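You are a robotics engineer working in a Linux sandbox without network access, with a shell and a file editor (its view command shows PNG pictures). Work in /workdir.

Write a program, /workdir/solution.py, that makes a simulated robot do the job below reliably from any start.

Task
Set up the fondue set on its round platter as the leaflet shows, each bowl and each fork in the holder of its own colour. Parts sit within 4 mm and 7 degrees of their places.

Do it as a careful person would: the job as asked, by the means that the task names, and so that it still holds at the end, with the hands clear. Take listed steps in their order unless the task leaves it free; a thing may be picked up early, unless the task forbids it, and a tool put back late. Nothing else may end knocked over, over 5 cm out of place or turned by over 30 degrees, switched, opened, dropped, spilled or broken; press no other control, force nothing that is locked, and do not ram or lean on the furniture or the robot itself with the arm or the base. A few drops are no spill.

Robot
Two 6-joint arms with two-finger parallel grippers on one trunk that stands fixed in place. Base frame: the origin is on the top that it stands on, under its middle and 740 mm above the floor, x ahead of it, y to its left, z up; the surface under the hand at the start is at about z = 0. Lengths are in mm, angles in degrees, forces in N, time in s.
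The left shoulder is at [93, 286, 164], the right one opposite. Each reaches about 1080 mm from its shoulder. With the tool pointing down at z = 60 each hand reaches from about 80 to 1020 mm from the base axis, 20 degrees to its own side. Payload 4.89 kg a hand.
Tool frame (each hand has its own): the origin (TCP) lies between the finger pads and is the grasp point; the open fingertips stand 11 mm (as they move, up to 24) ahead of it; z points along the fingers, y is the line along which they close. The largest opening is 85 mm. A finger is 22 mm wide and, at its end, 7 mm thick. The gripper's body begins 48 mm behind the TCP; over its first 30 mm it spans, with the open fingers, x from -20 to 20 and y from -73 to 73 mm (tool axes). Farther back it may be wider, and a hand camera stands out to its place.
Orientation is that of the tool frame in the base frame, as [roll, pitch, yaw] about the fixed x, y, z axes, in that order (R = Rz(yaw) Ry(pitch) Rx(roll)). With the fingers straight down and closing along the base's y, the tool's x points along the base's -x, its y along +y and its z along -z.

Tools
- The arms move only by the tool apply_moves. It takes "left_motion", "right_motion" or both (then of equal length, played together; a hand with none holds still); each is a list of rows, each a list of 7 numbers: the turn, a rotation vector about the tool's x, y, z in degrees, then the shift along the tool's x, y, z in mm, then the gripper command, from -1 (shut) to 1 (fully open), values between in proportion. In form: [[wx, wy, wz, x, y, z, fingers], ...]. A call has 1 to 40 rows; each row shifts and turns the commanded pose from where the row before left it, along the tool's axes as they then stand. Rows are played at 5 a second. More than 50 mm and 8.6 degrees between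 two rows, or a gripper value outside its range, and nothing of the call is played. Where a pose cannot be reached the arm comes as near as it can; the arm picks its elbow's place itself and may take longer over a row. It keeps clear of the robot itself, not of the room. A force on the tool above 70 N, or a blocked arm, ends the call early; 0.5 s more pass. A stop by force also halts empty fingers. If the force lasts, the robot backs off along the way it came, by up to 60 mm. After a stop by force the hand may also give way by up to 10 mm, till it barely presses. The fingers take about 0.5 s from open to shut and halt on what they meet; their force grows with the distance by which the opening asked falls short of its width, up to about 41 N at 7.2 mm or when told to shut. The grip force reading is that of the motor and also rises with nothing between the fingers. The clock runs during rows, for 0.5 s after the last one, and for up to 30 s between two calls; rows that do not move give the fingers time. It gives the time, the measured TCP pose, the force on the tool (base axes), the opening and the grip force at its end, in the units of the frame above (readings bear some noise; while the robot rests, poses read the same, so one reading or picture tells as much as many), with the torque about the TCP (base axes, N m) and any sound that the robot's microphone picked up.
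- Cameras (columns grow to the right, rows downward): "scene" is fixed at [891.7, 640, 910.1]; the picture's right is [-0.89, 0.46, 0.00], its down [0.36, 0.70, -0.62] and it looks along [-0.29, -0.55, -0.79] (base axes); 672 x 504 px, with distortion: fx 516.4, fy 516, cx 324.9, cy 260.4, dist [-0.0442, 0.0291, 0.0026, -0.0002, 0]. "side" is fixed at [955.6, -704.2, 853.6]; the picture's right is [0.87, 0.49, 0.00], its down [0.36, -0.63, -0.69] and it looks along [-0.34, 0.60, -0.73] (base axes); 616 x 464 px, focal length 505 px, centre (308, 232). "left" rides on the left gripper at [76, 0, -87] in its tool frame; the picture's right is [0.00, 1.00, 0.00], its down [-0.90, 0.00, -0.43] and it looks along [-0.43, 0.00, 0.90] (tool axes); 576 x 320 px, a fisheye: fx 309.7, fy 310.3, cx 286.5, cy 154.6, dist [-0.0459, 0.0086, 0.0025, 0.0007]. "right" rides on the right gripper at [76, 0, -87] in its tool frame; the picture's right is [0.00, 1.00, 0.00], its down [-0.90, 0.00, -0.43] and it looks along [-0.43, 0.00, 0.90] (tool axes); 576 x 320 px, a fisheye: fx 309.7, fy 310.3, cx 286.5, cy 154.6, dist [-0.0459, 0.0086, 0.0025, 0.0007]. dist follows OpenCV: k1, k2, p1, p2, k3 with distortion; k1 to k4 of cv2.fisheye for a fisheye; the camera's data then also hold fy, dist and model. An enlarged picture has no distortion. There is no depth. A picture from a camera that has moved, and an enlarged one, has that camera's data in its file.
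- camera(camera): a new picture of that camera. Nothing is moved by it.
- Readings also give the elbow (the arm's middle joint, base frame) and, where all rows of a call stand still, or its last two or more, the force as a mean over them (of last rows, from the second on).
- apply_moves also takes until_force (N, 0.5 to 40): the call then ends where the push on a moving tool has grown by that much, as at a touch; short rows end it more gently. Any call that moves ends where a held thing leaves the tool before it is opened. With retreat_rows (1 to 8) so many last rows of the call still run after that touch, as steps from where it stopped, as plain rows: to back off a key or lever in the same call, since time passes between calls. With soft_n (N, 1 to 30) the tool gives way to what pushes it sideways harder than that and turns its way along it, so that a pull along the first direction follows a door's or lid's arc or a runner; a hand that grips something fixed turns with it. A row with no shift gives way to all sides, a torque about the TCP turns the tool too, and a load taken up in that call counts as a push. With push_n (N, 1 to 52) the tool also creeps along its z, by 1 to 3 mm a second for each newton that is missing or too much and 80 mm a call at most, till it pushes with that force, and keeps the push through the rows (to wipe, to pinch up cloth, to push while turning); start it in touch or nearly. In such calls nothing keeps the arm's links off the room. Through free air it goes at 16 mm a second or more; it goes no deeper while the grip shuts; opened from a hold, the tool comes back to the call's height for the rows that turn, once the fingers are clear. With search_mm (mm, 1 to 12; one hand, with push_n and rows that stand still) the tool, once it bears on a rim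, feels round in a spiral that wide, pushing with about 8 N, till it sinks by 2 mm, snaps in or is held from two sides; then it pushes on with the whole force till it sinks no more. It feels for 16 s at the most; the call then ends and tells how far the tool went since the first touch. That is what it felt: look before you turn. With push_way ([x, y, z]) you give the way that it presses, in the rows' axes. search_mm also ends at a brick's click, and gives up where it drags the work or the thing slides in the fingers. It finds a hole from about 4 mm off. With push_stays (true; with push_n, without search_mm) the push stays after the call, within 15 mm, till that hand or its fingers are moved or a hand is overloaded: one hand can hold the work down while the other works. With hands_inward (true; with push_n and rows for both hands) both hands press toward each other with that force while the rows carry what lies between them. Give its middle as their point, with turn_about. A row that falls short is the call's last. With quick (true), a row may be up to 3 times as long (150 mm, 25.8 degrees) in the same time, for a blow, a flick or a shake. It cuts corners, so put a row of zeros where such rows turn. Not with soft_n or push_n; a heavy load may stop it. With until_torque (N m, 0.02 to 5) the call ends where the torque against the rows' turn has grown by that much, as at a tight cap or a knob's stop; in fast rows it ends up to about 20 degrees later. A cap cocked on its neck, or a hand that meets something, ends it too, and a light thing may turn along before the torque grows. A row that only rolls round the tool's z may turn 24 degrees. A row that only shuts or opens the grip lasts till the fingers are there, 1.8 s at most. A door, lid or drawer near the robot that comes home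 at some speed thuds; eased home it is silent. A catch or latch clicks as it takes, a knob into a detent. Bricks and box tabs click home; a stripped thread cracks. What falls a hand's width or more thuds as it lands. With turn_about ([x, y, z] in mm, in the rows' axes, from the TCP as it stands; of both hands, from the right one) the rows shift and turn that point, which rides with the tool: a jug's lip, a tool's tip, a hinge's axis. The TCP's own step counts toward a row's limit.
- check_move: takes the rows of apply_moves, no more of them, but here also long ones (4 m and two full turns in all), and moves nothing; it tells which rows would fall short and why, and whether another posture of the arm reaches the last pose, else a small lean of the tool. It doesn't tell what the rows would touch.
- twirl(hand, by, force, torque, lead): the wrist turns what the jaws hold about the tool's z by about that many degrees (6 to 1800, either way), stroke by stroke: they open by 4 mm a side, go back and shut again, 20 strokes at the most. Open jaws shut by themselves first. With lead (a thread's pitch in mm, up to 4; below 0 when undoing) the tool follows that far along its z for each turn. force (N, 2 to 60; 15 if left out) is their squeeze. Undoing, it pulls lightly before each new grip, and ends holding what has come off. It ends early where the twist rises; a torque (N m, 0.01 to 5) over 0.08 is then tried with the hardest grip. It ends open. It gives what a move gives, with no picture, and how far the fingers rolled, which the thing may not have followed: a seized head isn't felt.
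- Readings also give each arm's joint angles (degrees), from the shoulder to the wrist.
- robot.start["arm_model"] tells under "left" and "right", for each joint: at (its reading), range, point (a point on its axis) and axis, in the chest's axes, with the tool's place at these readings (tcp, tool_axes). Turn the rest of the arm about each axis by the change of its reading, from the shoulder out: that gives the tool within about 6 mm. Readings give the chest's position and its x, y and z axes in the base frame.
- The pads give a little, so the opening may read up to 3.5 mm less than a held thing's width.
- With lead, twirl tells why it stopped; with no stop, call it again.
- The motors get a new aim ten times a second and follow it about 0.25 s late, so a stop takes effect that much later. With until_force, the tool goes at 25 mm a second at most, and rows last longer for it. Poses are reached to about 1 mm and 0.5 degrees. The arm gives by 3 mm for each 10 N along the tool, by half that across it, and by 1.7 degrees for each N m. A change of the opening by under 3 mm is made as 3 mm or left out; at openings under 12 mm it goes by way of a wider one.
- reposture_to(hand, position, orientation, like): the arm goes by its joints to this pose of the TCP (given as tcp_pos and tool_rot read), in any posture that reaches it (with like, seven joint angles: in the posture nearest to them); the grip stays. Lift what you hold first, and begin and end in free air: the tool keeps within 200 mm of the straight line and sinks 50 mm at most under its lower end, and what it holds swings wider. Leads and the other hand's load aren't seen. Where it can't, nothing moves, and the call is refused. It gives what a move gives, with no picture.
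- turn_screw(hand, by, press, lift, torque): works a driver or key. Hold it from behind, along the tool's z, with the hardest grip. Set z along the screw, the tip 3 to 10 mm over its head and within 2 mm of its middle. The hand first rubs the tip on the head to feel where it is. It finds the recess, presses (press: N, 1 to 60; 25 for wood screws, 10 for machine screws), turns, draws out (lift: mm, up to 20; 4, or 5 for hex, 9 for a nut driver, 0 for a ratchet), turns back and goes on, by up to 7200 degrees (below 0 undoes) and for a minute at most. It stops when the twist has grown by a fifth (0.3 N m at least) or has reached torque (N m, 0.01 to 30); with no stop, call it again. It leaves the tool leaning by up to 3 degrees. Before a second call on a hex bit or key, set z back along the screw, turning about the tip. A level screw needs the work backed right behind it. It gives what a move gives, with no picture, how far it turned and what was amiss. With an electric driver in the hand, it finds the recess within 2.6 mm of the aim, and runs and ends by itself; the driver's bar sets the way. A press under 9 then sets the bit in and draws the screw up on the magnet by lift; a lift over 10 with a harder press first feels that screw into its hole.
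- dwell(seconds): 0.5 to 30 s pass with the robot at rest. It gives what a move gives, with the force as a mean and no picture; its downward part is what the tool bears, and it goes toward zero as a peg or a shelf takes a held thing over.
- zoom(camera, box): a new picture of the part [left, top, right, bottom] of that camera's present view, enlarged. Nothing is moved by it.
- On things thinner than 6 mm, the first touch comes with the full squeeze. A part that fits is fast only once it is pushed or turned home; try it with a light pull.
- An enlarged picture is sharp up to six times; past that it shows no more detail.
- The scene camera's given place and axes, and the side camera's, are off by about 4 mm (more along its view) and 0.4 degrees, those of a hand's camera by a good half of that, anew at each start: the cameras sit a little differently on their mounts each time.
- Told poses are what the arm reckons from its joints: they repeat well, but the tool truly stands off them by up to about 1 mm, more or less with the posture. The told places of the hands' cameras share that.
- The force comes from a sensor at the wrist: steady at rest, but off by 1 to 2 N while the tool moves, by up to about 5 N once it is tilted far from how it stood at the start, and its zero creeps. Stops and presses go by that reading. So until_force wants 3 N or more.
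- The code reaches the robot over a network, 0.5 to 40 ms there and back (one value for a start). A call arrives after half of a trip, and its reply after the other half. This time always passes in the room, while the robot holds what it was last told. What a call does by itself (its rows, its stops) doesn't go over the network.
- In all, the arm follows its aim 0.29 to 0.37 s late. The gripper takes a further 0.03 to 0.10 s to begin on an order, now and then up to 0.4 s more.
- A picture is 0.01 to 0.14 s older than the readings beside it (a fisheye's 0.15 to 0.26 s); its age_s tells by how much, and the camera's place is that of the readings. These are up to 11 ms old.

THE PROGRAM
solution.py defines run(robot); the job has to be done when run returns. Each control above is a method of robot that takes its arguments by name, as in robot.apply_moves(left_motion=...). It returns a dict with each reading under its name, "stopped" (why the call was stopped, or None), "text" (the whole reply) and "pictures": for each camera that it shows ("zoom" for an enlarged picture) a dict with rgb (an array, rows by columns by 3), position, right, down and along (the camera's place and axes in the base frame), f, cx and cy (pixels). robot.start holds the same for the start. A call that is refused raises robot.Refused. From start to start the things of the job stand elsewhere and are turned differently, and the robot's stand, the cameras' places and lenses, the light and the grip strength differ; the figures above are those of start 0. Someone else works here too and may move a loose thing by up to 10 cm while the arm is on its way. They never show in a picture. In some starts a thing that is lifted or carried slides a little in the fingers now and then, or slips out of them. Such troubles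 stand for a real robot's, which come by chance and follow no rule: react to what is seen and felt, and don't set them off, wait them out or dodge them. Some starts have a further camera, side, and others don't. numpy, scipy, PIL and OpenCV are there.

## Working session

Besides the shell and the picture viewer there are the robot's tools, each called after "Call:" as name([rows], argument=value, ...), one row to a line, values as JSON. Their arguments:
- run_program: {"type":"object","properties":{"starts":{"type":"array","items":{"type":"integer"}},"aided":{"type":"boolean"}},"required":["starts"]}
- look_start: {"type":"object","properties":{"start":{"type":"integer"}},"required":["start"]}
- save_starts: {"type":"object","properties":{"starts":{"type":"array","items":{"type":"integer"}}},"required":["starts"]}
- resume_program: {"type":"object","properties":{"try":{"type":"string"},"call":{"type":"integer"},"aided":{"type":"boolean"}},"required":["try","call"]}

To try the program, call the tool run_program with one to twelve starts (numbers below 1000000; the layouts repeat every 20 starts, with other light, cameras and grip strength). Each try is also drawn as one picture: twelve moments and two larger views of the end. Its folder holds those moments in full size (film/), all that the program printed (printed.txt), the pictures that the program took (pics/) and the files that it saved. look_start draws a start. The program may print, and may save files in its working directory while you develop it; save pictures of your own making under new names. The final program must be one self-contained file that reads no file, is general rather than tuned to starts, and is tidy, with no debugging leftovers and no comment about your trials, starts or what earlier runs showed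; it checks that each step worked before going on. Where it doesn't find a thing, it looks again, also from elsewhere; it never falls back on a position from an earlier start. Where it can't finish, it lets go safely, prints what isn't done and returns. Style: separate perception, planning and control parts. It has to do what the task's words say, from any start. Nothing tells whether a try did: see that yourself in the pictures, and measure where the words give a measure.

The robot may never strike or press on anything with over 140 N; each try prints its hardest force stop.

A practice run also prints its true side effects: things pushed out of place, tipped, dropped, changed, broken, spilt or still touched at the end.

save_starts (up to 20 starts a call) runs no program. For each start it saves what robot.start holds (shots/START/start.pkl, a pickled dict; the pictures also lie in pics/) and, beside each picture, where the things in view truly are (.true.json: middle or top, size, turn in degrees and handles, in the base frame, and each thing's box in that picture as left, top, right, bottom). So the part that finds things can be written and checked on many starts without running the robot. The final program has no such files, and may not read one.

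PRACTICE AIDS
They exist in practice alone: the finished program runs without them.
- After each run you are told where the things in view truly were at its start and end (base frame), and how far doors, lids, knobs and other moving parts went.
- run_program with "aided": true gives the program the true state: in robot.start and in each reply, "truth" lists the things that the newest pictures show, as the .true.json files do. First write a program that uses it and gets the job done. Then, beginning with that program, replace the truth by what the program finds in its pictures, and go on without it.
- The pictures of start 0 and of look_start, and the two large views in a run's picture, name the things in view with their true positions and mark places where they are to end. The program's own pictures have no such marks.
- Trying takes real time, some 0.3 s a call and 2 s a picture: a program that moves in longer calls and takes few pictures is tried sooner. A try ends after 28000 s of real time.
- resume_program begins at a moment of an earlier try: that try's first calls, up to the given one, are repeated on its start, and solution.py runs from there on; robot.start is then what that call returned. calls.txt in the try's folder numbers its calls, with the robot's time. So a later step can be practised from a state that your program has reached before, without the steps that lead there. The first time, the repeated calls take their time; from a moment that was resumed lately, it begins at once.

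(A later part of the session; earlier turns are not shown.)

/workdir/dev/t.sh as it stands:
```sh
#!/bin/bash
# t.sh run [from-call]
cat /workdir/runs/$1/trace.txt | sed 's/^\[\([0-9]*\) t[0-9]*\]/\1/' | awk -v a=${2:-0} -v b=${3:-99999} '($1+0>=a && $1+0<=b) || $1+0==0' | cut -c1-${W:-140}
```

```bash
cd /workdir && X='there?\|spot \(cup\|tin\|crown\|triv\|pan\|guard\|.* fork\|.* bowl\)\|held\|free\|stock\|platter'; W=130 dev/t.sh 037_start17 153 | grep -v "$X" | grep -v "gap\|confirm\|spot leg [013]" | head -50; echo;  W=130 dev/t.sh 037_start3 | grep -A300 "DROP red fork" | grep  "red fork\|at grip\|presented\|lifted" | head -50
```

```text
183   spot leg 2 (437.9 159.0 -6.2 h-2.5 t85.3) 0.32 0.88
183   spot leg 2 (447.3 155.3 8.1 h2.2 t93.6) 0.34 0.93
185 grip leg (681.3 381.8 75.8 h90.0 t10.0) 14.03
189 inspect leg (680.0 384.3 13.0 h-0.0 t0.0) [75.  69.7] 1.0
189 grip leg (680.8 381.5 79.8 h105.0 t10.0) 5.2
193 inspect leg (680.1 383.9 13.0 h-0.0 t0.0) [68.8 70. ] 1.0
193 grip leg (680.8 381.1 79.8 h105.0 t10.0) 0.2
195 at grip False [ 0.  -0.   0.5]
198 lifted 14.0
198 seat (572.3 -55.4 89.4 h-43.7 t10.1) 0.0
208   verify (0.3 -0.3 -0.1 h0.0 t0.0) 0.74 0.99
208 grip leg (470.5 156.3 26.4 h-29.7 t3.6) 1293.94
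212 inspect leg (453.1 157.5 -3.7 h0.4 t89.4) [46.8 58.6] 0.99
212 grip leg (474.8 157.8 16.3 h-31.6 t0.7) 2450.14
216 inspect leg (453.9 157.4 -3.8 h0.4 t89.8) [45.5 60.8] 0.99
216 grip leg (475.8 157.6 16.1 h-31.6 t0.4) 2452.51
220 inspect leg (454.6 157.4 -3.6 h0.4 t90.4) [46.1 59.9] 0.99
220 grip leg (476.8 157.7 16.1 h-31.6 t0.5) 2575.27
224 inspect leg (454.0 157.3 -2.9 h0.4 t90.7) [45.9 60.5] 0.99
224 grip leg (476.2 157.6 16.6 h-31.6 t0.7) 2421.98
224 MISHAP leg there is no room to take hold of it
255   spot leg 2 (437.3 153.1 -3.2 h5.7 t83.4) 0.29 0.97
257 grip leg (680.1 338.7 78.9 h0.0 t0.0) 0.0
261 inspect leg (680.0 338.4 13.0 h0.0 t0.0) [68.9 72.7] 1.0
261 grip leg (680.0 338.4 79.6 h0.0 t0.0) -5.0
263 at grip False [ 0.7  1.  -0. ]
266 lifted 14.0
266 seat (470.1 -1.0 89.5 h-43.5 t0.1) 0.0
276   verify (0.1 0.2 -0.1 h-0.0 t0.0) 0.74 0.99
276 grip leg (270.1 587.4 105.5 h-38.9 t34.9) 1.44
280 inspect leg (243.1 619.0 51.2 h-38.6 t33.4) [22.7  7.4] 0.34
280 MISHAP leg it is not where it was seen
311   spot leg 2 (537.7 159.5 5.8 h177.6 t69.0) 0.38 1.0
313 grip leg (479.5 161.7 49.3 h-17.3 t21.0) 61.18
317 inspect leg (451.4 156.2 43.8 h-3.3 t113.6) [47.1 42.3] 0.96
317 grip leg (479.4 154.7 53.1 h-18.0 t23.6) 53.28
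320 at grip False [-1.1  0.8 -0.4]
322 MISHAP leg the fingers do not hold it
353   spot leg 2 (437.2 157.6 4.0 h-2.0 t85.9) 0.31 0.97
355 grip leg (457.7 156.9 25.4 h-33.9 t4.1) 1063.07
359 inspect leg (439.3 158.0 -1.8 h0.4 t86.5) [36.8 54. ] 0.99
359 grip leg (460.1 158.2 19.3 h-31.5 t3.5) 2115.22
363 inspect leg (439.9 157.8 -2.6 h0.4 t88.3) [35.7 55.9] 0.99
363 grip leg (461.3 158.0 17.8 h-31.6 t1.7) 2128.76
367 inspect leg (438.7 157.6 0.2 h0.8 t90.7) [36.7 67.4] 0.99
367 grip leg (461.0 158.0 19.7 h-31.2 t0.7) 2117.08
371 inspect leg (438.0 157.8 2.1 h0.7 t92.3) [34.2 68.7] 0.99
371 grip leg (455.7 164.1 23.5 h1.3 t19.5) 1198.48
371 MISHAP leg there is no room to take hold of it
402   spot leg 2 (437.9 153.2 -4.4 h5.4 t80.8) 0.3 1.0

1027 DROP red fork 25 41 (480.0 67.7 203.7 h-39.2 t1.5)
1027 MISHAP red fork dropped
1058   spot red fork 2 (521.8 26.5 35.2 h56.5 t94.1) 0.29 1.0
1066 at grip False [0.9 0.2 1.3]
1069 lifted 12.4
1092 at grip False [-0.4 -0.1  0.3]
1095 lifted 12.4
1118 at grip False [-0.1 -0.2 -0.7]
1121 lifted 12.4
1146 at grip False [0.3 0.2 0.3]
1149 lifted 12.4
1168 grip red fork (635.0 197.3 41.2 h-123.5 t4.1) 86.84
1172 inspect red fork (521.1 27.3 37.2 h56.2 t95.3) [31.  43.3] 0.99
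1172 grip red fork (635.1 197.8 39.0 h-123.8 t5.3) 81.92
1175 at grip False [-0.2 -0.  -0.3]
1179 lifted 12.4
1211   spot red fork 0 (706.5 384.5 7.9 h-0.0 t0.0) 0.22 0.7
1211   spot red fork 2 (581.2 228.4 15.1 h160.2 t83.1) 0.21 0.99
1211   spot red fork 2 (581.9 226.0 27.5 h160.2 t85.0) 0.3 1.0
1211   spot red fork 3 (583.7 228.9 41.5 h160.8 t89.1) 0.35 1.0
1213 grip red fork (441.4 278.4 64.1 h-167.2 t0.9) 17.54
1217 inspect red fork (583.4 228.6 37.9 h160.7 t88.0) [37.  42.1] 0.98
1217 grip red fork (441.6 278.3 63.6 h-167.3 t2.0) 12.71
1220 at grip False [ 0.1  0.3 -0.4]
1224 lifted 12.4
1225 presented (537.5 191.3 78.9 h-25.8 t0.2) [519.4 200.2 229.7]
1225 grip red fork (535.9 189.5 275.7 h34.2 t9.8) 4.69
1229 inspect red fork (535.2 191.0 76.7 h-25.8 t0.8) [47.3 36.7] 0.99
1229 grip red fork (535.8 189.4 273.5 h34.2 t9.3) 8.13
1231 at grip False [0.5 0.  0.3]
1235 MISHAP red fork the left hand fell short by 44 mm (None)
1274   spot red fork 0 (713.7 422.4 4.3 h0.0 t0.0) 0.29 0.66
1274   spot red fork 3 (535.7 174.9 5.3 h66.4 t86.4) 0.31 1.0
1274   spot red fork 3 (538.7 173.8 19.6 h67.3 t90.4) 0.34 1.0
1276 grip red fork (597.0 313.2 39.0 h67.3 t0.4) 0.43
1280 inspect red fork (536.0 174.8 13.4 h66.5 t88.7) [44.6 44.6] 0.98
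1280 grip red fork (596.0 312.8 37.1 h66.5 t1.3) -4.58
1283 at grip False [-0.4 -0.5  0.3]
1287 lifted 12.4
1288 presented (539.0 189.9 78.8 h-25.4 t0.3) [520.1 198.7 230.1]
1288 grip red fork (536.2 187.9 275.6 h49.6 t10.1) 4.82
1292 inspect red fork (533.1 189.1 77.3 h-25.4 t1.4) [45.9 41.7] 0.99
1292 grip red fork (535.7 188.4 274.2 h49.6 t8.8) 8.24
1294 at grip False [-0.5  0.5 -0.1]
1298 MISHAP red fork the left hand fell short by 43 mm (None)
1337   spot red fork 3 (601.5 153.5 17.9 h84.6 t90.1) 0.4 1.0
1337   spot red fork 3 (601.7 153.4 16.7 h84.7 t89.3) 0.41 1.0
1339 grip red fork (615.7 303.5 38.8 h84.7 t0.7) 0.65
1343 inspect red fork (599.7 155.4 9.6 h84.0 t88.0) [45.1 49.7] 0.99
1343 grip red fork (615.6 304.8 35.2 h84.0 t2.0) -4.36
```

```bash
cd /workdir && wc -l src/*.py && ls dev && ls | head -50
```

```text
   97 src/1_geometry.py
  281 src/2_shapes.py
  556 src/3_perception.py
  315 src/4_planning.py
  132 src/5_scene.py
  111 src/6_control.py
  484 src/7_job.py
 1976 total
c1.py
c2.py
c3.py
c4.py
cal.pkl
cal0.pkl
cal9.pkl
cal_021_start12.pkl
cal_022_start1.pkl
cal_022_start11.pkl
cal_022_start12.pkl
cal_022_start2.pkl
cal_022_start4.pkl
cal_022_start5.pkl
cal_023_start1.pkl
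cal_025_start10.pkl
cal_025_start13.pkl
cal_025_start14.pkl
cal_025_start15.pkl
cal_025_start6.pkl
cal_025_start8.pkl
cal_029_start14.pkl
cal_033_start209.pkl
cal_034_start14.pkl
cal_035_start14.pkl
cal_037_start1.pkl
cal_037_start12.pkl
cal_037_start17.pkl
cal_037_start3.pkl
cal_037_start5.pkl
cal_037_start8.pkl
cal_left.pkl
cal_right.pkl
core.py
dump_all.py
dump_forks.py
dump_held.py
e1.py
e2.py
e3.py
e4.py
e5.py
ed.py
endstate.py
fork_hover.pkl
forks.py
forkv.pkl
held_022_start1.pkl
held_022_start11.pkl
held_022_start12.pkl
held_022_start2.pkl
held_022_start4.pkl
held_022_start5.pkl
hl.py
j1.py
j2.py
j3.py
j4.py
j5.py
j6.py
j7.py
leafv.pkl
m1.py
m2.py
m3.py
m4.py
m5.py
m6.py
mlog.py
pics.py
res.py
rp.py
src_v1
src_v2
src_v3
src_v4
src_v5
src_v6
src_v7
sv_0.pkl
sv_11.pkl
sv_12.pkl
sv_3.pkl
sv_7.pkl
sv_9.pkl
t.sh
truth.py
wrap.py
xlib.py
build.py
dev
mont.py
pics
runs
shots
solution.py
src
start0
tr.py
v
```

```bash
cd /workdir && cat src/1_*.py src/2_*.py
```

```text
"""Sets up a fondue set on its platter with two arms and their hand cameras.

Sections: geometry, shapes, perception, planning, the scene, control, the job.
Lengths are in mm, angles in degrees, forces in N; a pose is a 4 x 4 matrix.
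"""
from collections import Counter
from contextlib import contextmanager, suppress
from copy import copy
from dataclasses import dataclass, field, replace
from functools import cached_property, lru_cache
from itertools import cycle, islice, product

import cv2
import numpy as np
from numpy.linalg import inv, norm
from scipy.optimize import least_squares, linear_sum_assignment
from scipy.spatial.transform import Rotation


# =============================================================================
# Geometry
# =============================================================================

def frame(position=(0, 0, 0), axes=np.eye(3)):
    pose = np.eye(4)
    pose[:3, :3], pose[:3, 3] = axes, position
    return pose


def shift(x=0.0, y=0.0, z=0.0):
    return frame((x, y, z))


def turn(x=0.0, y=0.0, z=0.0):
    return frame(axes=Rotation.from_rotvec([x, y, z], degrees=True).as_matrix())


def polar(radius, angle, z=0.0):
    """The pose at this radius and angle, with its x axis pointing outward."""
    return turn(z=angle) @ shift(radius, 0, z)


def carry(pose, points):
    return np.asarray(points, float) @ pose[:3, :3].T + pose[:3, 3]


def nudged(pose, steps, pivot):
    """The poses reached by each row of steps: a shift, and a turn about the pivot."""
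    steps = np.atleast_2d(steps)
    turns = Rotation.from_rotvec(steps[:, 3:], degrees=True).as_matrix()
    poses = np.tile(np.eye(4), (len(steps), 1, 1))
    poses[:, :3, :3] = turns @ pose[:3, :3]
    poses[:, :3, 3] = pivot + steps[:, :3] + turns @ (pose[:3, 3] - pivot)
    return poses


def rotation_vector(pose):
    return Rotation.from_matrix(pose[:3, :3]).as_rotvec(degrees=True)


def wrap(angle, period=360.0):
    return (angle + period / 2) % period - period / 2


def heading(pose):
    """The turn about the vertical, read from the pose's y axis."""
    return np.degrees(np.arctan2(-pose[0, 1], pose[1, 1]))


def tilt(pose):
    return np.degrees(np.arccos(np.clip(pose[2, 2], -1, 1)))


def upright(pose, z):
    """The same place and heading, standing level at height z."""
    return shift(pose[0, 3], pose[1, 3], z) @ turn(z=heading(pose))


def apart(first, second):
    """The horizontal distance between two poses."""
    return norm(first[:2, 3] - second[:2, 3])


def segment(start, end, spacing):
    count = max(2, int(norm(np.subtract(end, start)) / spacing) + 1)
    return np.linspace(start, end, count)


def revolve(radius, z, spacing, least=1):
    count = max(least, int(2 * np.pi * radius / spacing))
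    angle = np.linspace(0, 2 * np.pi, count, endpoint=False)
    return np.stack([radius * np.cos(angle), radius * np.sin(angle), np.full(count, z)], 1)


DOWN = turn(y=180)


# =============================================================================
# Shapes: the parts of the set and the robot's hand
# =============================================================================

class Solid:
    """A body turned about its z axis, with the edges that a camera can see on it.

    section: its outline in (r, z); rims: visible circles (r, z); walls: stretches
    (r0, z0, r1, z1) that show a silhouette; lines: straight edges of attachments;
    soles: circles that show only from below.
    A plain body shows no contrast against itself, so only its contour counts.
    """
    CELL = 0.25

    def __init__(self, section, rims=(), walls=(), lines=(), soles=(), plain=False):
        self.section = np.array(section, float)
        self.rims, self.walls, self.lines, self.soles, self.plain = rims, walls, lines, soles, plain
        self.radius, self.height = self.section.max(0)

    @cached_property
    def _filled(self):
        cells = np.round(self.section / self.CELL).astype(np.int32) + [0, 4]
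        filled = cv2.fillPoly(np.zeros(cells.max(0)[::-1] + 5, np.uint8), [cells], 1)
        return cv2.erode(filled, np.ones((5, 5), np.uint8)).astype(bool)

    @cached_property
    def skin(self):
        """Points that cover the whole surface."""
        corners = zip(self.section, np.roll(self.section, -1, 0))
        rings = [revolve(r, z, 1.5) for a, b in corners for r, z in segment(a, b, 1.5)]
        return np.concatenate(rings + [segment(a, b, 1.5) for a, b in self.lines])

    def edges(self, eye):
        """Edge points and their directions, for a camera at eye."""
        points, ways = [np.zeros((0, 3))], [np.zeros((0, 3))]
        for r, z in (*self.rims, *self.soles) if eye[2] < 0 else self.rims:
            ring = revolve(r, z, 2.2 * np.sqrt(r / 7), 16)
            points.append(ring)
            ways.append(np.cross([0, 0, 1 / r], ring))
        lines = list(self.lines)
        for (r0, z0, r1, z1), side in product(self.walls, (-1, 1)):
            reach = (r0 + (r1 - r0) * (eye[2] - z0) / (z1 - z0)) / (norm(eye[:2]) + 1e-6)
            if abs(reach) < 0.9:
                angle = np.arctan2(eye[1], eye[0]) + side * np.arccos(reach)
                c, s = np.cos(angle), np.sin(angle)
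                lines.append(((r0 * c, r0 * s, z0), (r1 * c, r1 * s, z1)))
        for start, end in lines:
            way = np.subtract(end, start)
            points.append(segment(start, end, max(3.5, norm(way) / 24)))
            ways.append(np.tile(way / norm(way), (len(points[-1]), 1)))
        return np.concatenate(points), np.concatenate(ways)

    def blocks(self, points, eye, behind=False):
        """Whether the body lies between each point and the eye (or behind the point)."""
        rays = eye - points
        rays /= norm(rays, axis=1, keepdims=True)
        offset = [0, 0, self.height / 2] - points
        along = (offset * rays).sum(1)
        room = self.radius ** 2 + self.height ** 2 / 4 - (offset ** 2).sum(1) + along ** 2
        near = np.flatnonzero(room > 0)
        t = along[near, None] + np.sqrt(room[near, None]) * np.linspace(-1, 1, 90)
        probes = points[near, None] + t[..., None] * rays[near, None]
        rows, columns = self._filled.shape
        r = np.minimum(np.hypot(probes[..., 0], probes[..., 1]) / self.CELL + 0.5, columns - 1)
        z = np.clip(probes[..., 2] / self.CELL + 4.5, 0, rows - 1)
        blocked = np.zeros(len(points), bool)
        blocked[near] = (self._filled[z.astype(int), r.astype(int)] & (behind | (t > 0))).any(1)
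        return blocked


def tube(inner, outer, height, top_face, walls=False):
    section = [(inner, 0), (outer, 0), (outer, height), (top_face[0], height),
               (inner, height - top_face[0] + inner)]
    return Solid(section, [(r, height) for r in top_face],
                 [(outer, 5, outer, height - 3)] if walls else ())


def post(radius, height):
    return Solid([(0, 0), (radius, 0), (radius, height), (0, height)])


def alone(solid):
    """A model is a list of solids with their poses; this one has a single solid."""
    return [(solid, np.eye(4))]


def placed(model, pose):
    return [(solid, pose @ at) for solid, at in model]


PLATTER_TOP, PLATTER_RADIUS, MAT_TOP = 22.0, 150.0, 12.0
RING_PLACES = [polar(118, 180 + 72 * k, PLATTER_TOP) for k in range(5)]
TUBE_PLACES = [polar(126, 72 * k, PLATTER_TOP) for k in range(5)]
SOCKET_PLACES = [polar(68, 180 + 120 * k, PLATTER_TOP) for k in range(3)]
BOWL_RING = tube(24.5, 28.6, 6, (26.3, 28.4))
FORK_TUBE = tube(5.75, 10.5, 60, (7.3, 10.0), walls=True)
SOCKET = tube(4.3, 9.5, 12, (5.3, 8.9))
PLATTER = (alone(Solid([(0, 0), (150, 0), (150, 22), (0, 22)], [(149.5, 22)]))
           + [(tube(28.5, 32.6, 6, (30.3, 32.4)), shift(z=PLATTER_TOP))]
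           + [(BOWL_RING, at) for at in RING_PLACES]
           + [(FORK_TUBE, at) for at in TUBE_PLACES]
           + [(SOCKET, at) for at in SOCKET_PLACES])

CUP = alone(Solid([(0, 0), (28, 0), (28, 34), (26.6, 34), (25, 32.4), (25, 4), (0, 4)],
                  [(28, 33.8), (25, 33.5), (28, 0.8)], [(28, 3, 28, 31)]))
TIN = alone(Solid([(0, 0), (23, 0), (23, 21), (0, 21)],
                  [(21, 21), (22.7, 20.5), (23, 1)], [(23, 3, 23, 18)], soles=[(22, 0)]))
CROWN = alone(Solid([(13, 0), (24, 0), (24, 6), (29, 6), (29, 16), (13, 16)],
                    [(28.6, 15.9), (13.5, 15.9), (28.8, 6.2)], soles=[(23.8, 0.1), (13.2, 0.1)]))
LEG = alone(Solid([(0, 0), (4, 0), (4, 11), (7, 11), (7, 81), (4, 81), (4, 92), (0, 92)],
                  [(4, 1), (7, 11.3), (7, 80.7), (4, 91)], [(7, 13, 7, 79), (4, 83, 4, 90)],
                  plain=True))
SPOKE = [((57, 4.5, 3), (37, 4.5, 3)), ((57, -4.5, 3), (37, -4.5, 3))]
EYE = Solid([(4.7, 0), (10.5, 0), (10.5, 9), (4.7, 9)],
            [(10.5, 8.7), (10.5, 0.3), (4.7, 8), (4.7, 1)], plain=True)
TRIVET = (alone(Solid([(59, 0), (74, 0), (74, 9), (61, 9), (59, 7)],
                      [(73.8, 8.5), (73.7, 0.3), (59, 6.5), (59, 0.8)], plain=True,
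                      lines=[carry(turn(z=120 * k), line) for k in range(3) for line in SPOKE]))
          + [(EYE, polar(68, 180 + 120 * k)) for k in range(3)])
BOWL = alone(Solid([(0, 0), (23.3, 0), (23.3, 8), (27.9, 20), (27.9, 35), (24.9, 35),
                    (24.9, 20), (20, 4), (0, 4)],
                   [(27.9, 35), (24.9, 35), (23.2, 0.8)], [(27.9, 21, 27.9, 33)]))
HANDLE = [((76, 17.5, 57), (90, 17.5, 57)), ((76, -17.5, 57), (90, -17.5, 57)),
          ((92, -15, 57), (92, 15, 57))]
PAN = alone(Solid([(0, 0), (57, 0), (57, 8), (74, 35), (74, 72), (70.2, 72), (70.2, 35),
                   (53, 5), (0, 5)], [(74.1, 71.8), (70.25, 71.8), (52.1, 5)],
                  lines=[carry(turn(z=side), line) for side in (90, 270) for line in HANDLE]))
GUARD = alone(Solid([(65, 0), (68.5, 0), (68.5, 6), (76.6, 6), (76.6, 7.7), (40, 9), (40, 24.2),
                     (37.4, 24.2), (37.2, 5.4), (65, 7)], [(39.9, 23.6), (37.5, 24.1), (37.15, 5.4), (76.6, 7.4)]))
FORK = alone(Solid([(0, 0), (4, 0), (4, 23), (2, 30), (2, 135), (4, 135), (6.2, 146), (6.2, 187), (6.45, 187),
                    (6.45, 213), (4.5, 215), (0, 215)], [(4, 135), (6.45, 187), (6.2, 213.5)],
                   [(2.05, 50, 2.05, 132), (4, 135, 6.2, 146), (6.2, 147, 6.2, 184), (6.45, 188, 6.45, 212)]))
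CAP = alone(Solid([(0, 187), (6.45, 187), (6.45, 213), (4.5, 215), (0, 215)],
                  [(6.45, 187), (6.2, 213.5)], [(6.45, 188, 6.45, 212)], plain=True))
NECK = alone(Solid(FORK[0][0].section, [(4, 135)], [(4, 135, 6.2, 146)]))

LEAFLET_CORNERS = np.array([(0, -212, 1), (0, 212, 1), (-147, 212, 264), (-147, -212, 264)], float)
LEAFLET = alone(Solid([(0, 0), (1, 0), (1, 1)],
                      lines=list(zip(LEAFLET_CORNERS, np.roll(LEAFLET_CORNERS, -1, 0)))))


def leaflet_points(pose, spacing):
    a, b, c, d = carry(pose, LEAFLET_CORNERS)
    return np.concatenate([segment(*ends, spacing) for ends in zip(segment(a, d, spacing), segment(b, c, spacing))])


@dataclass(frozen=True)
class Kind:
    """What a sort of part looks like, and how it is held and seated.

    paint: rings (colour, r, z) on it, None standing for the part's own colour;
    width: what the fingers close on; tips: the height on it that they reach down to;
    depth: how far it enters its holder while it is held; play: its room there to each side;
    fall: how far it sinks on when it is let go; rims: radii of the circles on its top;
    period: its symmetry (0 if round); wall: the radius of the wall that the fingers pinch
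    (0 if they go across it); spots: the angles at which it may be held; firm: whether its
    holder can bear being felt over for the hole; slack: how far above its reckoned seat it
    may stop and count as home; waists: the heights at which it is taken when it has fallen;
    flank: the colour that it then shows, if that is another.
    For rods only: stand: what it stands in at first; bar: the stretch (z0, z1) that has its
    colour; lean: how far it is leant against its holder before it is let go; slant: the
    most that it may stand aslant there.
    """
    model: list
    paint: list
    width: float
    tips: float
    depth: float
    play: float
    fall: float = 0.0
    rims: tuple = ()
    period: float = 0.0
    wall: float = 0.0
    spots: tuple = tuple(range(0, 360, 15))
    firm: bool = False
    slack: float = 2.5
    waists: tuple = ()
    flank: str = ""
    stand: Solid = None
    bar: tuple = ()
    lean: float = 0.0
    slant: float = 2.5

    @property
    def radius(self):
        return self.model[0][0].radius

    @property
    def height(self):
        return self.model[0][0].height

    @cached_property
    def hull(self):
        """Points spread thinly over its surface."""
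        return np.vstack([carry(at, solid.skin[::7]) for solid, at in self.model])

    def shown(self, pose):
        """The model of a loose part in this pose: an upright rod's foot is hidden in its stand."""
        return self.model + alone(self.stand) if self.stand and tilt(pose) < 20 else self.model

    def reversed(self, pose):
        """The pose in the same place with its ends exchanged."""
        return pose @ shift(z=self.height) @ turn(x=180)

    def poses_alike(self, pose):
        """The poses that look the same, apart from turns about its axis: a leg's two ends are alike."""
        return [pose, self.reversed(pose)] if self.model is LEG else [pose]

    @property
    def clearance(self):
        """How far the hand rises from its grip to hover clear of the part."""
        return self.height - self.tips + 20 + 0.5 * self.radius


KINDS = {
    "cup": Kind(CUP, [("grey", 16, 34), ("grey", 26.5, 34)], 56, 11, 6, 0.6, rims=(28, 25), firm=True,
                waists=(17,)),
    "tin": Kind(TIN, [("sky", 8, 21), ("sky", 17, 21)], 46, 11, 10, 1.5, fall=20, rims=(22,),
                waists=(10.5,), flank="grey"),
    "crown": Kind(CROWN, [("gold", 16, 16), ("gold", 26, 16)], 58, 6.5, 6, 0.5, rims=(28.5, 13.5),
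                  firm=True, waists=(11,)),
    "leg": Kind(LEG, [("dark", 2, z) for z in (25, 45, 65, 80)], 14, 42, 11, 0.5,
                waists=(22, 46, 70), stand=post(11, 12), bar=(11, 81)),
    "trivet": Kind(TRIVET, [("dark", 63, 9), ("dark", 70, 9)], 15, 1.5, 11, 0.6, rims=(74, 59),
                   period=120, wall=66.5, spots=tuple(range(30, 360, 60))),
    "bowl": Kind(BOWL, [(None, 26.4, 35)], 55, 16, 6, 1.0, rims=(27.9, 24.9), waists=(27.5,)),
    "pan": Kind(PAN, [("orange", 72, 72)], 4, 38, 5, 1.4, rims=(74, 70.2), period=180, wall=72.1,
                spots=tuple(side + angle for side in (0, 180) for angle in range(-45, 46, 15))),
    "guard": Kind(GUARD, [("grey", 50, 10), ("grey", 68, 10)], 3, 11.5, 7, 1.3, rims=(38.7, 76.5), wall=38.7),
    "fork": Kind(FORK, [(None, 2, 195), (None, 2, 208)], 13, 172, 60, 1.5, slack=16,
                 waists=(151, 176, 204), stand=post(11, 70), bar=(187, 215), lean=2.4, slant=6.1),
}

COLOURS = ("red", "yellow", "green", "blue", "purple")
# Each shade: hue and its half width, the range of saturation, the range of brightness against white.
YELLOW = (53, 14, 0.33, 9, 0.4, 9)
PAINTS = {
    "red": [(2, 11, 0.33, 9, 0.25, 9)],
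    "yellow": [YELLOW],
    "green": [(118, 42, 0.17, 9, 0.15, 9)],
    "blue": [(230, 18, 0.2, 9, 0.15, 9)],
    "purple": [(288, 30, 0.16, 9, 0.15, 9)],
    "sky": [(205, 14, 0.35, 9, 0.4, 9)],
    "gold": [(39, 13, 0.62, 9, 0.2, 9), YELLOW],
    "orange": [(14, 10, 0.48, 9, 0.4, 9)],
    "grey": [(0, 360, -1, 0.36, 0.25, 9)],
    "dark": [(0, 360, -1, 0.4, -1, 0.48), (0, 360, -1, 9, -1, 0.24)],
}

WIDEST = 85.0
CAMERA_PLACE = np.array([76.0, 0.0, -87.0])
CAMERA_PITCH = 25.45


def finger_reach(opening):
    """How far the fingertips stand ahead of the TCP."""
    return np.sqrt(57 ** 2 - (opening / 2 - 5.5) ** 2) - 32.4


def hand_boxes(opening):
    """The hand as boxes (low corner, high corner) in the tool frame; fingers first."""
    tip, pad = finger_reach(opening), opening / 2
    finger = [((-11, pad, tip - 38), (11, pad + 7.5, tip)),
              ((-8, pad, tip - 45), (8, pad + 14, tip - 6)),
              ((-15, pad, tip - 60), (15, pad + 22, tip - 36)),
              ((-15, pad, tip - 62), (15, pad + 31, tip - 43)),
              ((-20, 0, -100), (20, 62 + opening / 6, -48))]
    mirrored = [((a[0], -b[1], a[2]), (b[0], -a[1], b[2])) for a, b in finger]
    body = [((-40, -40, -150), (40, 40, -72)), ((-58, -25, -130), (0, 25, -78)),
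            ((40, -25, -135), (102, 25, -78))]
    return np.array(finger + mirrored + body, float)


def hand_blocks(points, eye, opening):
    """Whether the fingers lie between each point and the eye (all in the tool frame)."""
    boxes = hand_boxes(opening)[:10] + np.array([-0.8, 0.8])[:, None]
    t = (boxes - eye) / (points - eye + 1e-9)[:, None, None]
    enter, leave = t.min(2).max(2), t.max(2).min(2)
    return ((enter < leave) & (enter < 1) & (leave > 0)).any(1)
```

```bash
cd /workdir && sed -n 1,300p src/3_*.py
```

```text
# =============================================================================
# Perception: pictures, and fitting the shapes to them
# =============================================================================

def edge_field(image):
    """Thin edge ridges as (cos, sin) of twice their normal's angle, of strength 0 to 1."""
    across, along = (cv2.Sobel(image, cv2.CV_32F, *order) / 8 for order in ((1, 0), (0, 1)))
    xx, yy, xy = (across * across).sum(2), (along * along).sum(2), (across * along).sum(2)
    peak = cv2.dilate(np.sqrt(xx + yy), np.ones((3, 3), np.uint8)) + 1e-3
    weight = np.sqrt(xx + yy) / (peak ** 2 * (peak + 6))
    return np.dstack([(xx - yy) * weight, 2 * xy * weight])


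def sample(image, pixels):
    """The image at an array of (column, row) pixels; zero outside it."""
    grid = np.asarray(pixels, np.float32).reshape(-1, pixels.shape[-2], 2)
    values = cv2.remap(image, grid, None, cv2.INTER_LINEAR, borderMode=cv2.BORDER_CONSTANT)
    return values.reshape(pixels.shape[:-1] + image.shape[2:])


def camera_pose(picture):
    u, _, vt = np.linalg.svd(np.array([picture[k] for k in ("right", "down", "along")], float).T)
    return frame(picture["position"], u @ vt)


class View:
    """An undistorted picture, with the poses of its camera and of the hand that carries it."""

    def __init__(self, picture, tool, mount, opening=None, white=(200, 200, 200)):
        self.image = cv2.GaussianBlur(np.asarray(picture["rgb"], np.float32), (0, 0), 0.9)
        self.size = np.array(self.image.shape[1::-1])
        self.focal = float(picture["f"])
        self.centre = np.array([picture["cx"], picture["cy"]], float) - 0.5
        self.tool, self.mount, self.opening, self.white = tool, mount, opening, white
        self._fields, self._paints = {}, {}

    def seen_from(self, axes):
        """The same view with its poses given in another frame."""
        twin = copy(self)
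        twin.tool = inv(axes) @ self.tool
        return twin

    @property
    def camera(self):
        return self.tool @ self.mount

    @property
    def eye(self):
        return self.camera[:3, 3]

    def project(self, points):
        local = carry(inv(self.camera), points)
        return local[..., :2] / np.maximum(local[..., 2:], 1e-3) * self.focal + self.centre

    def scale(self, point):
        """Pixels for each mm at this point."""
        return self.focal / max(carry(inv(self.camera), point)[2], 30)

    def shows(self, points):
        """Whether each point is inside the picture and not behind the fingers."""
        pixels = self.project(points)
        inside = ((pixels > 3) & (pixels < self.size - 4)).all(-1)
        if self.opening is None:
            return inside
        return inside & ~hand_blocks(carry(inv(self.tool), points), self.mount[:3, 3], self.opening)

    @cached_property
    def free(self):
        """A mask of the pixels that show the table rather than the fingers."""
        grid = np.stack(np.meshgrid(*(np.arange(2, n, 5) for n in self.size)), -1)
        rays = np.dstack([(grid - self.centre) / self.focal, np.ones(grid.shape[:2])])
        far = carry(self.mount, 300 * rays.reshape(-1, 3))
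        hidden = hand_blocks(far, self.mount[:3, 3], self.opening).reshape(grid.shape[:2])
        hidden = cv2.dilate(hidden.astype(np.float32), np.ones((3, 3), np.uint8))
        return 1 - cv2.resize(hidden, tuple(self.size))

    def edges_at(self, pixels, blur):
        """The edge field at these pixels, widened to about blur pixels."""
        level = max(0, round(2 * np.log2(blur)))
        width, cell = 2 ** (level / 2), 2 ** max(0, (level - 1) // 2)
        if level not in self._fields:
            edges = edge_field(self.image)
            if level:
                edges = cv2.GaussianBlur(edges, (0, 0), np.sqrt(width ** 2 - 1))[::cell, ::cell] * width
                edges /= np.maximum(1, norm(edges, axis=2, keepdims=True))
            self._fields[level] = np.int16(edges * 10000)
        return sample(self._fields[level], pixels / np.float32(cell)) * np.float32(1e-4)

    def paint(self, name):
        """How much each pixel has this colour, from 0 to 1."""
        if name not in self._paints:
            hue, saturation, value = cv2.split(cv2.cvtColor(self.image / np.float32(self.white), cv2.COLOR_RGB2HSV))
            shades = [np.min([(width - np.abs(wrap(hue - centre))) / 50, saturation - pale, vivid - saturation,
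                              value - dim, bright - value], axis=0)
                      for centre, width, pale, vivid, dim, bright in PAINTS[name]]
            self._paints[name] = np.uint8(255 * np.clip(10 * np.max(shades, axis=0) + 0.5, 0, 1))
        return self._paints[name] / np.float32(255)


def white_of(views):
    """The colour that grey things have in these views."""
    pixels = np.concatenate([view.image[::6, ::6][view.free[::6, ::6] > 0.99] for view in views])
    pixels = pixels[(pixels.max(1) < 245) & (pixels.max(1) > np.percentile(pixels.max(1), 40))]
    saturation = np.ptp(pixels, axis=1) / pixels.max(1)
    low, high = np.percentile(saturation, [3, 20])
    return np.median(pixels[(saturation >= low) & (saturation <= high)], axis=0)


def painted(views, rings, pose):
    """The share of these rings (colour, r, z) that the views show in their colour."""
    shares = [np.zeros(1)]
    for view, (colour, r, z) in product(views, rings):
        points = carry(pose, revolve(r, z, r / 4))
        shares.append(sample(view.paint(colour), view.project(points))[view.shows(points)])
    return float(np.concatenate(shares).mean())


class Outline:
    """The edges of a model that one view shows: points, and normals in the picture."""

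    def __init__(self, view, model, pose, others=()):
        self.view = view
        solids, points, ways, plain = placed(model, pose), [], [], []
        for solid, at in solids:
            edge, way = solid.edges(carry(inv(at), view.eye))
            points.append(carry(at, edge))
            ways.append(way @ at[:3, :3].T)
            plain.append(np.full(len(edge), solid.plain))
        points, ways, plain = map(np.concatenate, (points, ways, plain))
        seen = view.shows(points)
        points, ways, plain = points[seen], ways[seen], plain[seen]
        for index, (solid, at) in enumerate(solids + list(others)):
            behind = plain & (solid.plain and index < len(solids))
            local, eye = carry(inv(at), points), carry(inv(at), view.eye)
            seen = np.ones(len(points), bool)
            seen[behind] = ~solid.blocks(local[behind], eye, behind=True)
            seen[~behind] = ~solid.blocks(local[~behind], eye)
            points, ways, plain = points[seen], ways[seen], plain[seen]
        self.points = carry(inv(pose), points)
        way = view.project(points + 0.1 * ways) - view.project(points)
        self.normals = way[:, ::-1] * [1, -1] / (norm(way, axis=1, keepdims=True) + 1e-9)
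        self.scale = view.scale(points.mean(0)) if len(points) else 1.0

    def pixels(self, poses, every=1):
        local = (inv(self.view.camera) @ poses)[:, :3].astype(np.float32)
        local = local[..., :3] @ self.points[::every].T.astype(np.float32) + local[..., 3:]
        pixels = local[:, :2] * (np.float32(self.view.focal) / np.maximum(local[:, 2:], 1))
        return pixels.transpose(0, 2, 1) + self.view.centre.astype(np.float32)

    def match(self, poses, blur, most=120):
        """How well edges run under the outline in each pose: about 0 (none) to 1."""
        every = 1 + len(self.points) // most
        found = self.view.edges_at(self.pixels(poses, every), blur * self.scale)
        x, y = self.normals[::every].T
        wanted = np.stack([x * x - y * y, 2 * x * y], 1).astype(np.float32)
        return found.reshape(len(poses), -1) @ wanted.ravel() / len(x)

    def slopes(self, pose, pivot):
        """How far each point moves along its normal for a unit step of the pose."""
        pixels = self.pixels(nudged(pose, 0.5 * np.vstack([np.eye(6), -np.eye(6)]), pivot))
        return ((pixels[:6] - pixels[6:]) * self.normals).sum(2).T / self.scale

    def misses(self, pose, gate):
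        """The distance from each point to the nearest edge along its normal, and its weight."""
        reach = max(gate * self.scale, 1.2)
        steps = np.arange(-np.ceil(reach) - 1, np.ceil(reach) + 1.1, 0.5)
        probes = self.pixels(pose[None])[0][:, None] + steps[:, None] * self.normals[:, None]
        colours = sample(self.view.image, probes)
        change, steps = norm(colours[:, 2:] - colours[:, :-2], axis=2), steps[2:-2]
        before, here, after = change[:, :-2], change[:, 1:-1], change[:, 2:]
        merit = ((here >= after) & (here > before)) * np.sqrt(here) * np.exp(-(steps / reach) ** 2)
        best = np.arange(len(probes)), merit.argmax(1)
        before, here, after = before[best], here[best], after[best]
        finer = 0.25 * (before - after) / np.minimum(before - 2 * here + after, -1e-6)
        weight = (merit[best] > 0) * here ** 2 / (here ** 2 + 16)
        return (steps[best[1]] + np.clip(finer, -0.5, 0.5)) / self.scale, weight


@dataclass
class Fit:
    pose: np.ndarray
    score: float = 0.0
    scores: list = field(default_factory=list)
    edges: int = 0
    paint: float = 0.0

    @property
    def merit(self):
        return self.score + 0.6 * self.paint

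    @property
    def evidence(self):
        """How much of the pictures it explains; unlike the score, this favours the fit that shows more edges."""
        return self.edges * (self.score - 0.25)


def outlines(views, model, pose, others):
    found = [Outline(view, model, pose, others) for view in views]
    return [outline for outline in found if len(outline.points) >= 15]


def rate(views, model, pose, others=(), blur=0.4):
    """How well the views bear out the model in this pose."""
    seen = outlines(views, model, pose, others)
    scores = [float(outline.match(pose[None], blur, 1000)[0]) for outline in seen]
    weights = [len(outline.points) for outline in seen]
    return Fit(pose, np.average(scores, weights=weights) if seen else 0.0, scores, sum(weights))


def search(seen, pose, pivot, spread, count):
    """The step within the spread that matches best, by sampling from coarse to fine."""
    random = np.random.default_rng(0)
    weights = np.array([len(outline.points) for outline in seen], float)
    slopes = np.vstack([outline.slopes(pose, pivot) for outline in seen])
    stiffness = slopes.T @ slopes / len(slopes)
    steps = random.uniform(-1, 1, (count, 6)) * spread
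    steps[:count // 4] *= random.uniform(0, 1, (count // 4, 1))
    pixel = 1 / max(outline.scale for outline in seen)
    coarse = np.clip(np.sqrt(np.diag(stiffness) @ spread ** 2) / 8, 0.8, 6.0)
    for blur in np.geomspace(max(coarse, pixel), max(0.35, 0.7 * pixel), 7):
        poses = nudged(pose, steps, pivot)
        scores = weights @ [outline.match(poses, blur) for outline in seen] / weights.sum()
        order = np.argsort(0.02 * ((steps / spread) ** 2).sum(1) - scores)
        best = steps[order[:40]]
        scatter = inv(stiffness / (0.5 * blur) ** 2 + np.diag(9 / spread ** 2))
        noise = random.standard_normal((1200, 6)) @ np.linalg.cholesky(scatter).T
        steps = np.vstack([best, np.clip(np.repeat(best, 30, 0) + noise, -spread, spread)])
    return best[0]


def fit(views, model, pose, spread, others=(), pivot=(0, 0, 0), axes=np.eye(4), count=5000):
    """Finds the model near the pose.

    spread: how far it may be shifted along and turned about the three axes (those
    of the frame axes); pivot: the model's point about which it turns.
    """
    spread = np.maximum(np.array(spread, float), 1e-3)
    moved = [view.seen_from(axes) for view in views]
    start, others = inv(axes) @ pose, placed(others, inv(axes))
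    pivot = carry(start, pivot)
    seen = outlines(moved, model, start, others)
    if not seen:
        return Fit(pose)
    step = search(seen, start, pivot, spread, count)
    for gates in ((0.9, 0.7), (0.6, 0.5, 0.5)):
        seen = outlines(moved, model, nudged(start, step, pivot)[0], others)
        for gate in gates:
            now = nudged(start, step, pivot)[0]
            stiffness, pull = np.diag(9 / spread ** 2), -9 * step / spread ** 2
            for outline in seen:
                slopes = outline.slopes(now, pivot + step[:3])
                miss, weight = outline.misses(now, gate)
                noise = 0.3 + 0.7 / outline.scale
                weight = weight / (1 + (miss / (0.5 * gate + 0.3 / outline.scale)) ** 2) / noise ** 2
                stiffness = stiffness + slopes.T @ (slopes * weight[:, None])
                pull = pull + slopes.T @ (weight * miss)
            step = step + np.linalg.solve(stiffness, pull)
    found = rate(moved, model, nudged(start, step, pivot)[0], others)
    return replace(found, pose=axes @ found.pose)


class Overview:
    """A stretch of the table as several views from above show it, laid onto level planes."""
    CELL = 1.25

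    def __init__(self, views, low=(230, -600), high=(820, 600)):
        self.views, self.low = views, np.array(low, float)
        self.size = tuple(int(n) for n in np.subtract(high, low) / self.CELL)
        self._edges = {}

    def _merge(self, images, z, treat=lambda layer: layer):
        """The sum of the images laid onto the plane at z, and how many show each place."""
        plane = np.array([[self.CELL, 0, self.low[0]], [0, self.CELL, self.low[1]], [0, 0, z], [0, 0, 1]])
        total = count = 0
        for view, image in zip(self.views, images):
            lens = np.array([[view.focal, 0, view.centre[0]], [0, view.focal, view.centre[1]], [0, 0, 1]])
            layer, free = (cv2.warpPerspective(each, lens @ inv(view.camera)[:3] @ plane, self.size,
                                               flags=cv2.INTER_LINEAR | cv2.WARP_INVERSE_MAP)
                           for each in (image, view.free))
            free = cv2.erode(free, np.ones((5, 5), np.uint8))
            total, count = total + np.atleast_3d(treat(layer)) * free[..., None], count + free
        return total, count

    def _ring(self, radii, slack):
        half = int((max(radii) + 2 * slack) / self.CELL) + 1
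        x, y = np.meshgrid(*[np.arange(-half, half + 1, dtype=np.float32) * self.CELL] * 2)
        r = np.hypot(x, y) + 1e-3
        ring = sum(np.exp(-0.5 * ((r - radius) / slack) ** 2) / radius for radius in radii)
        return ring / ring.sum(), x / r, y / r

    @staticmethod
    def _filter(image, kernel):
        return cv2.filter2D(image, -1, kernel, borderType=cv2.BORDER_CONSTANT)

    def rims(self, radii, z, slack=2.0):
        """For each place, how well edges match circles of these radii round it at height z."""
        if z not in self._edges:
            self._edges = dict(list(self._edges.items())[-1:])
            self._edges[z] = self._merge([view.image for view in self.views], z, edge_field)
        edges, count = self._edges[z]
```

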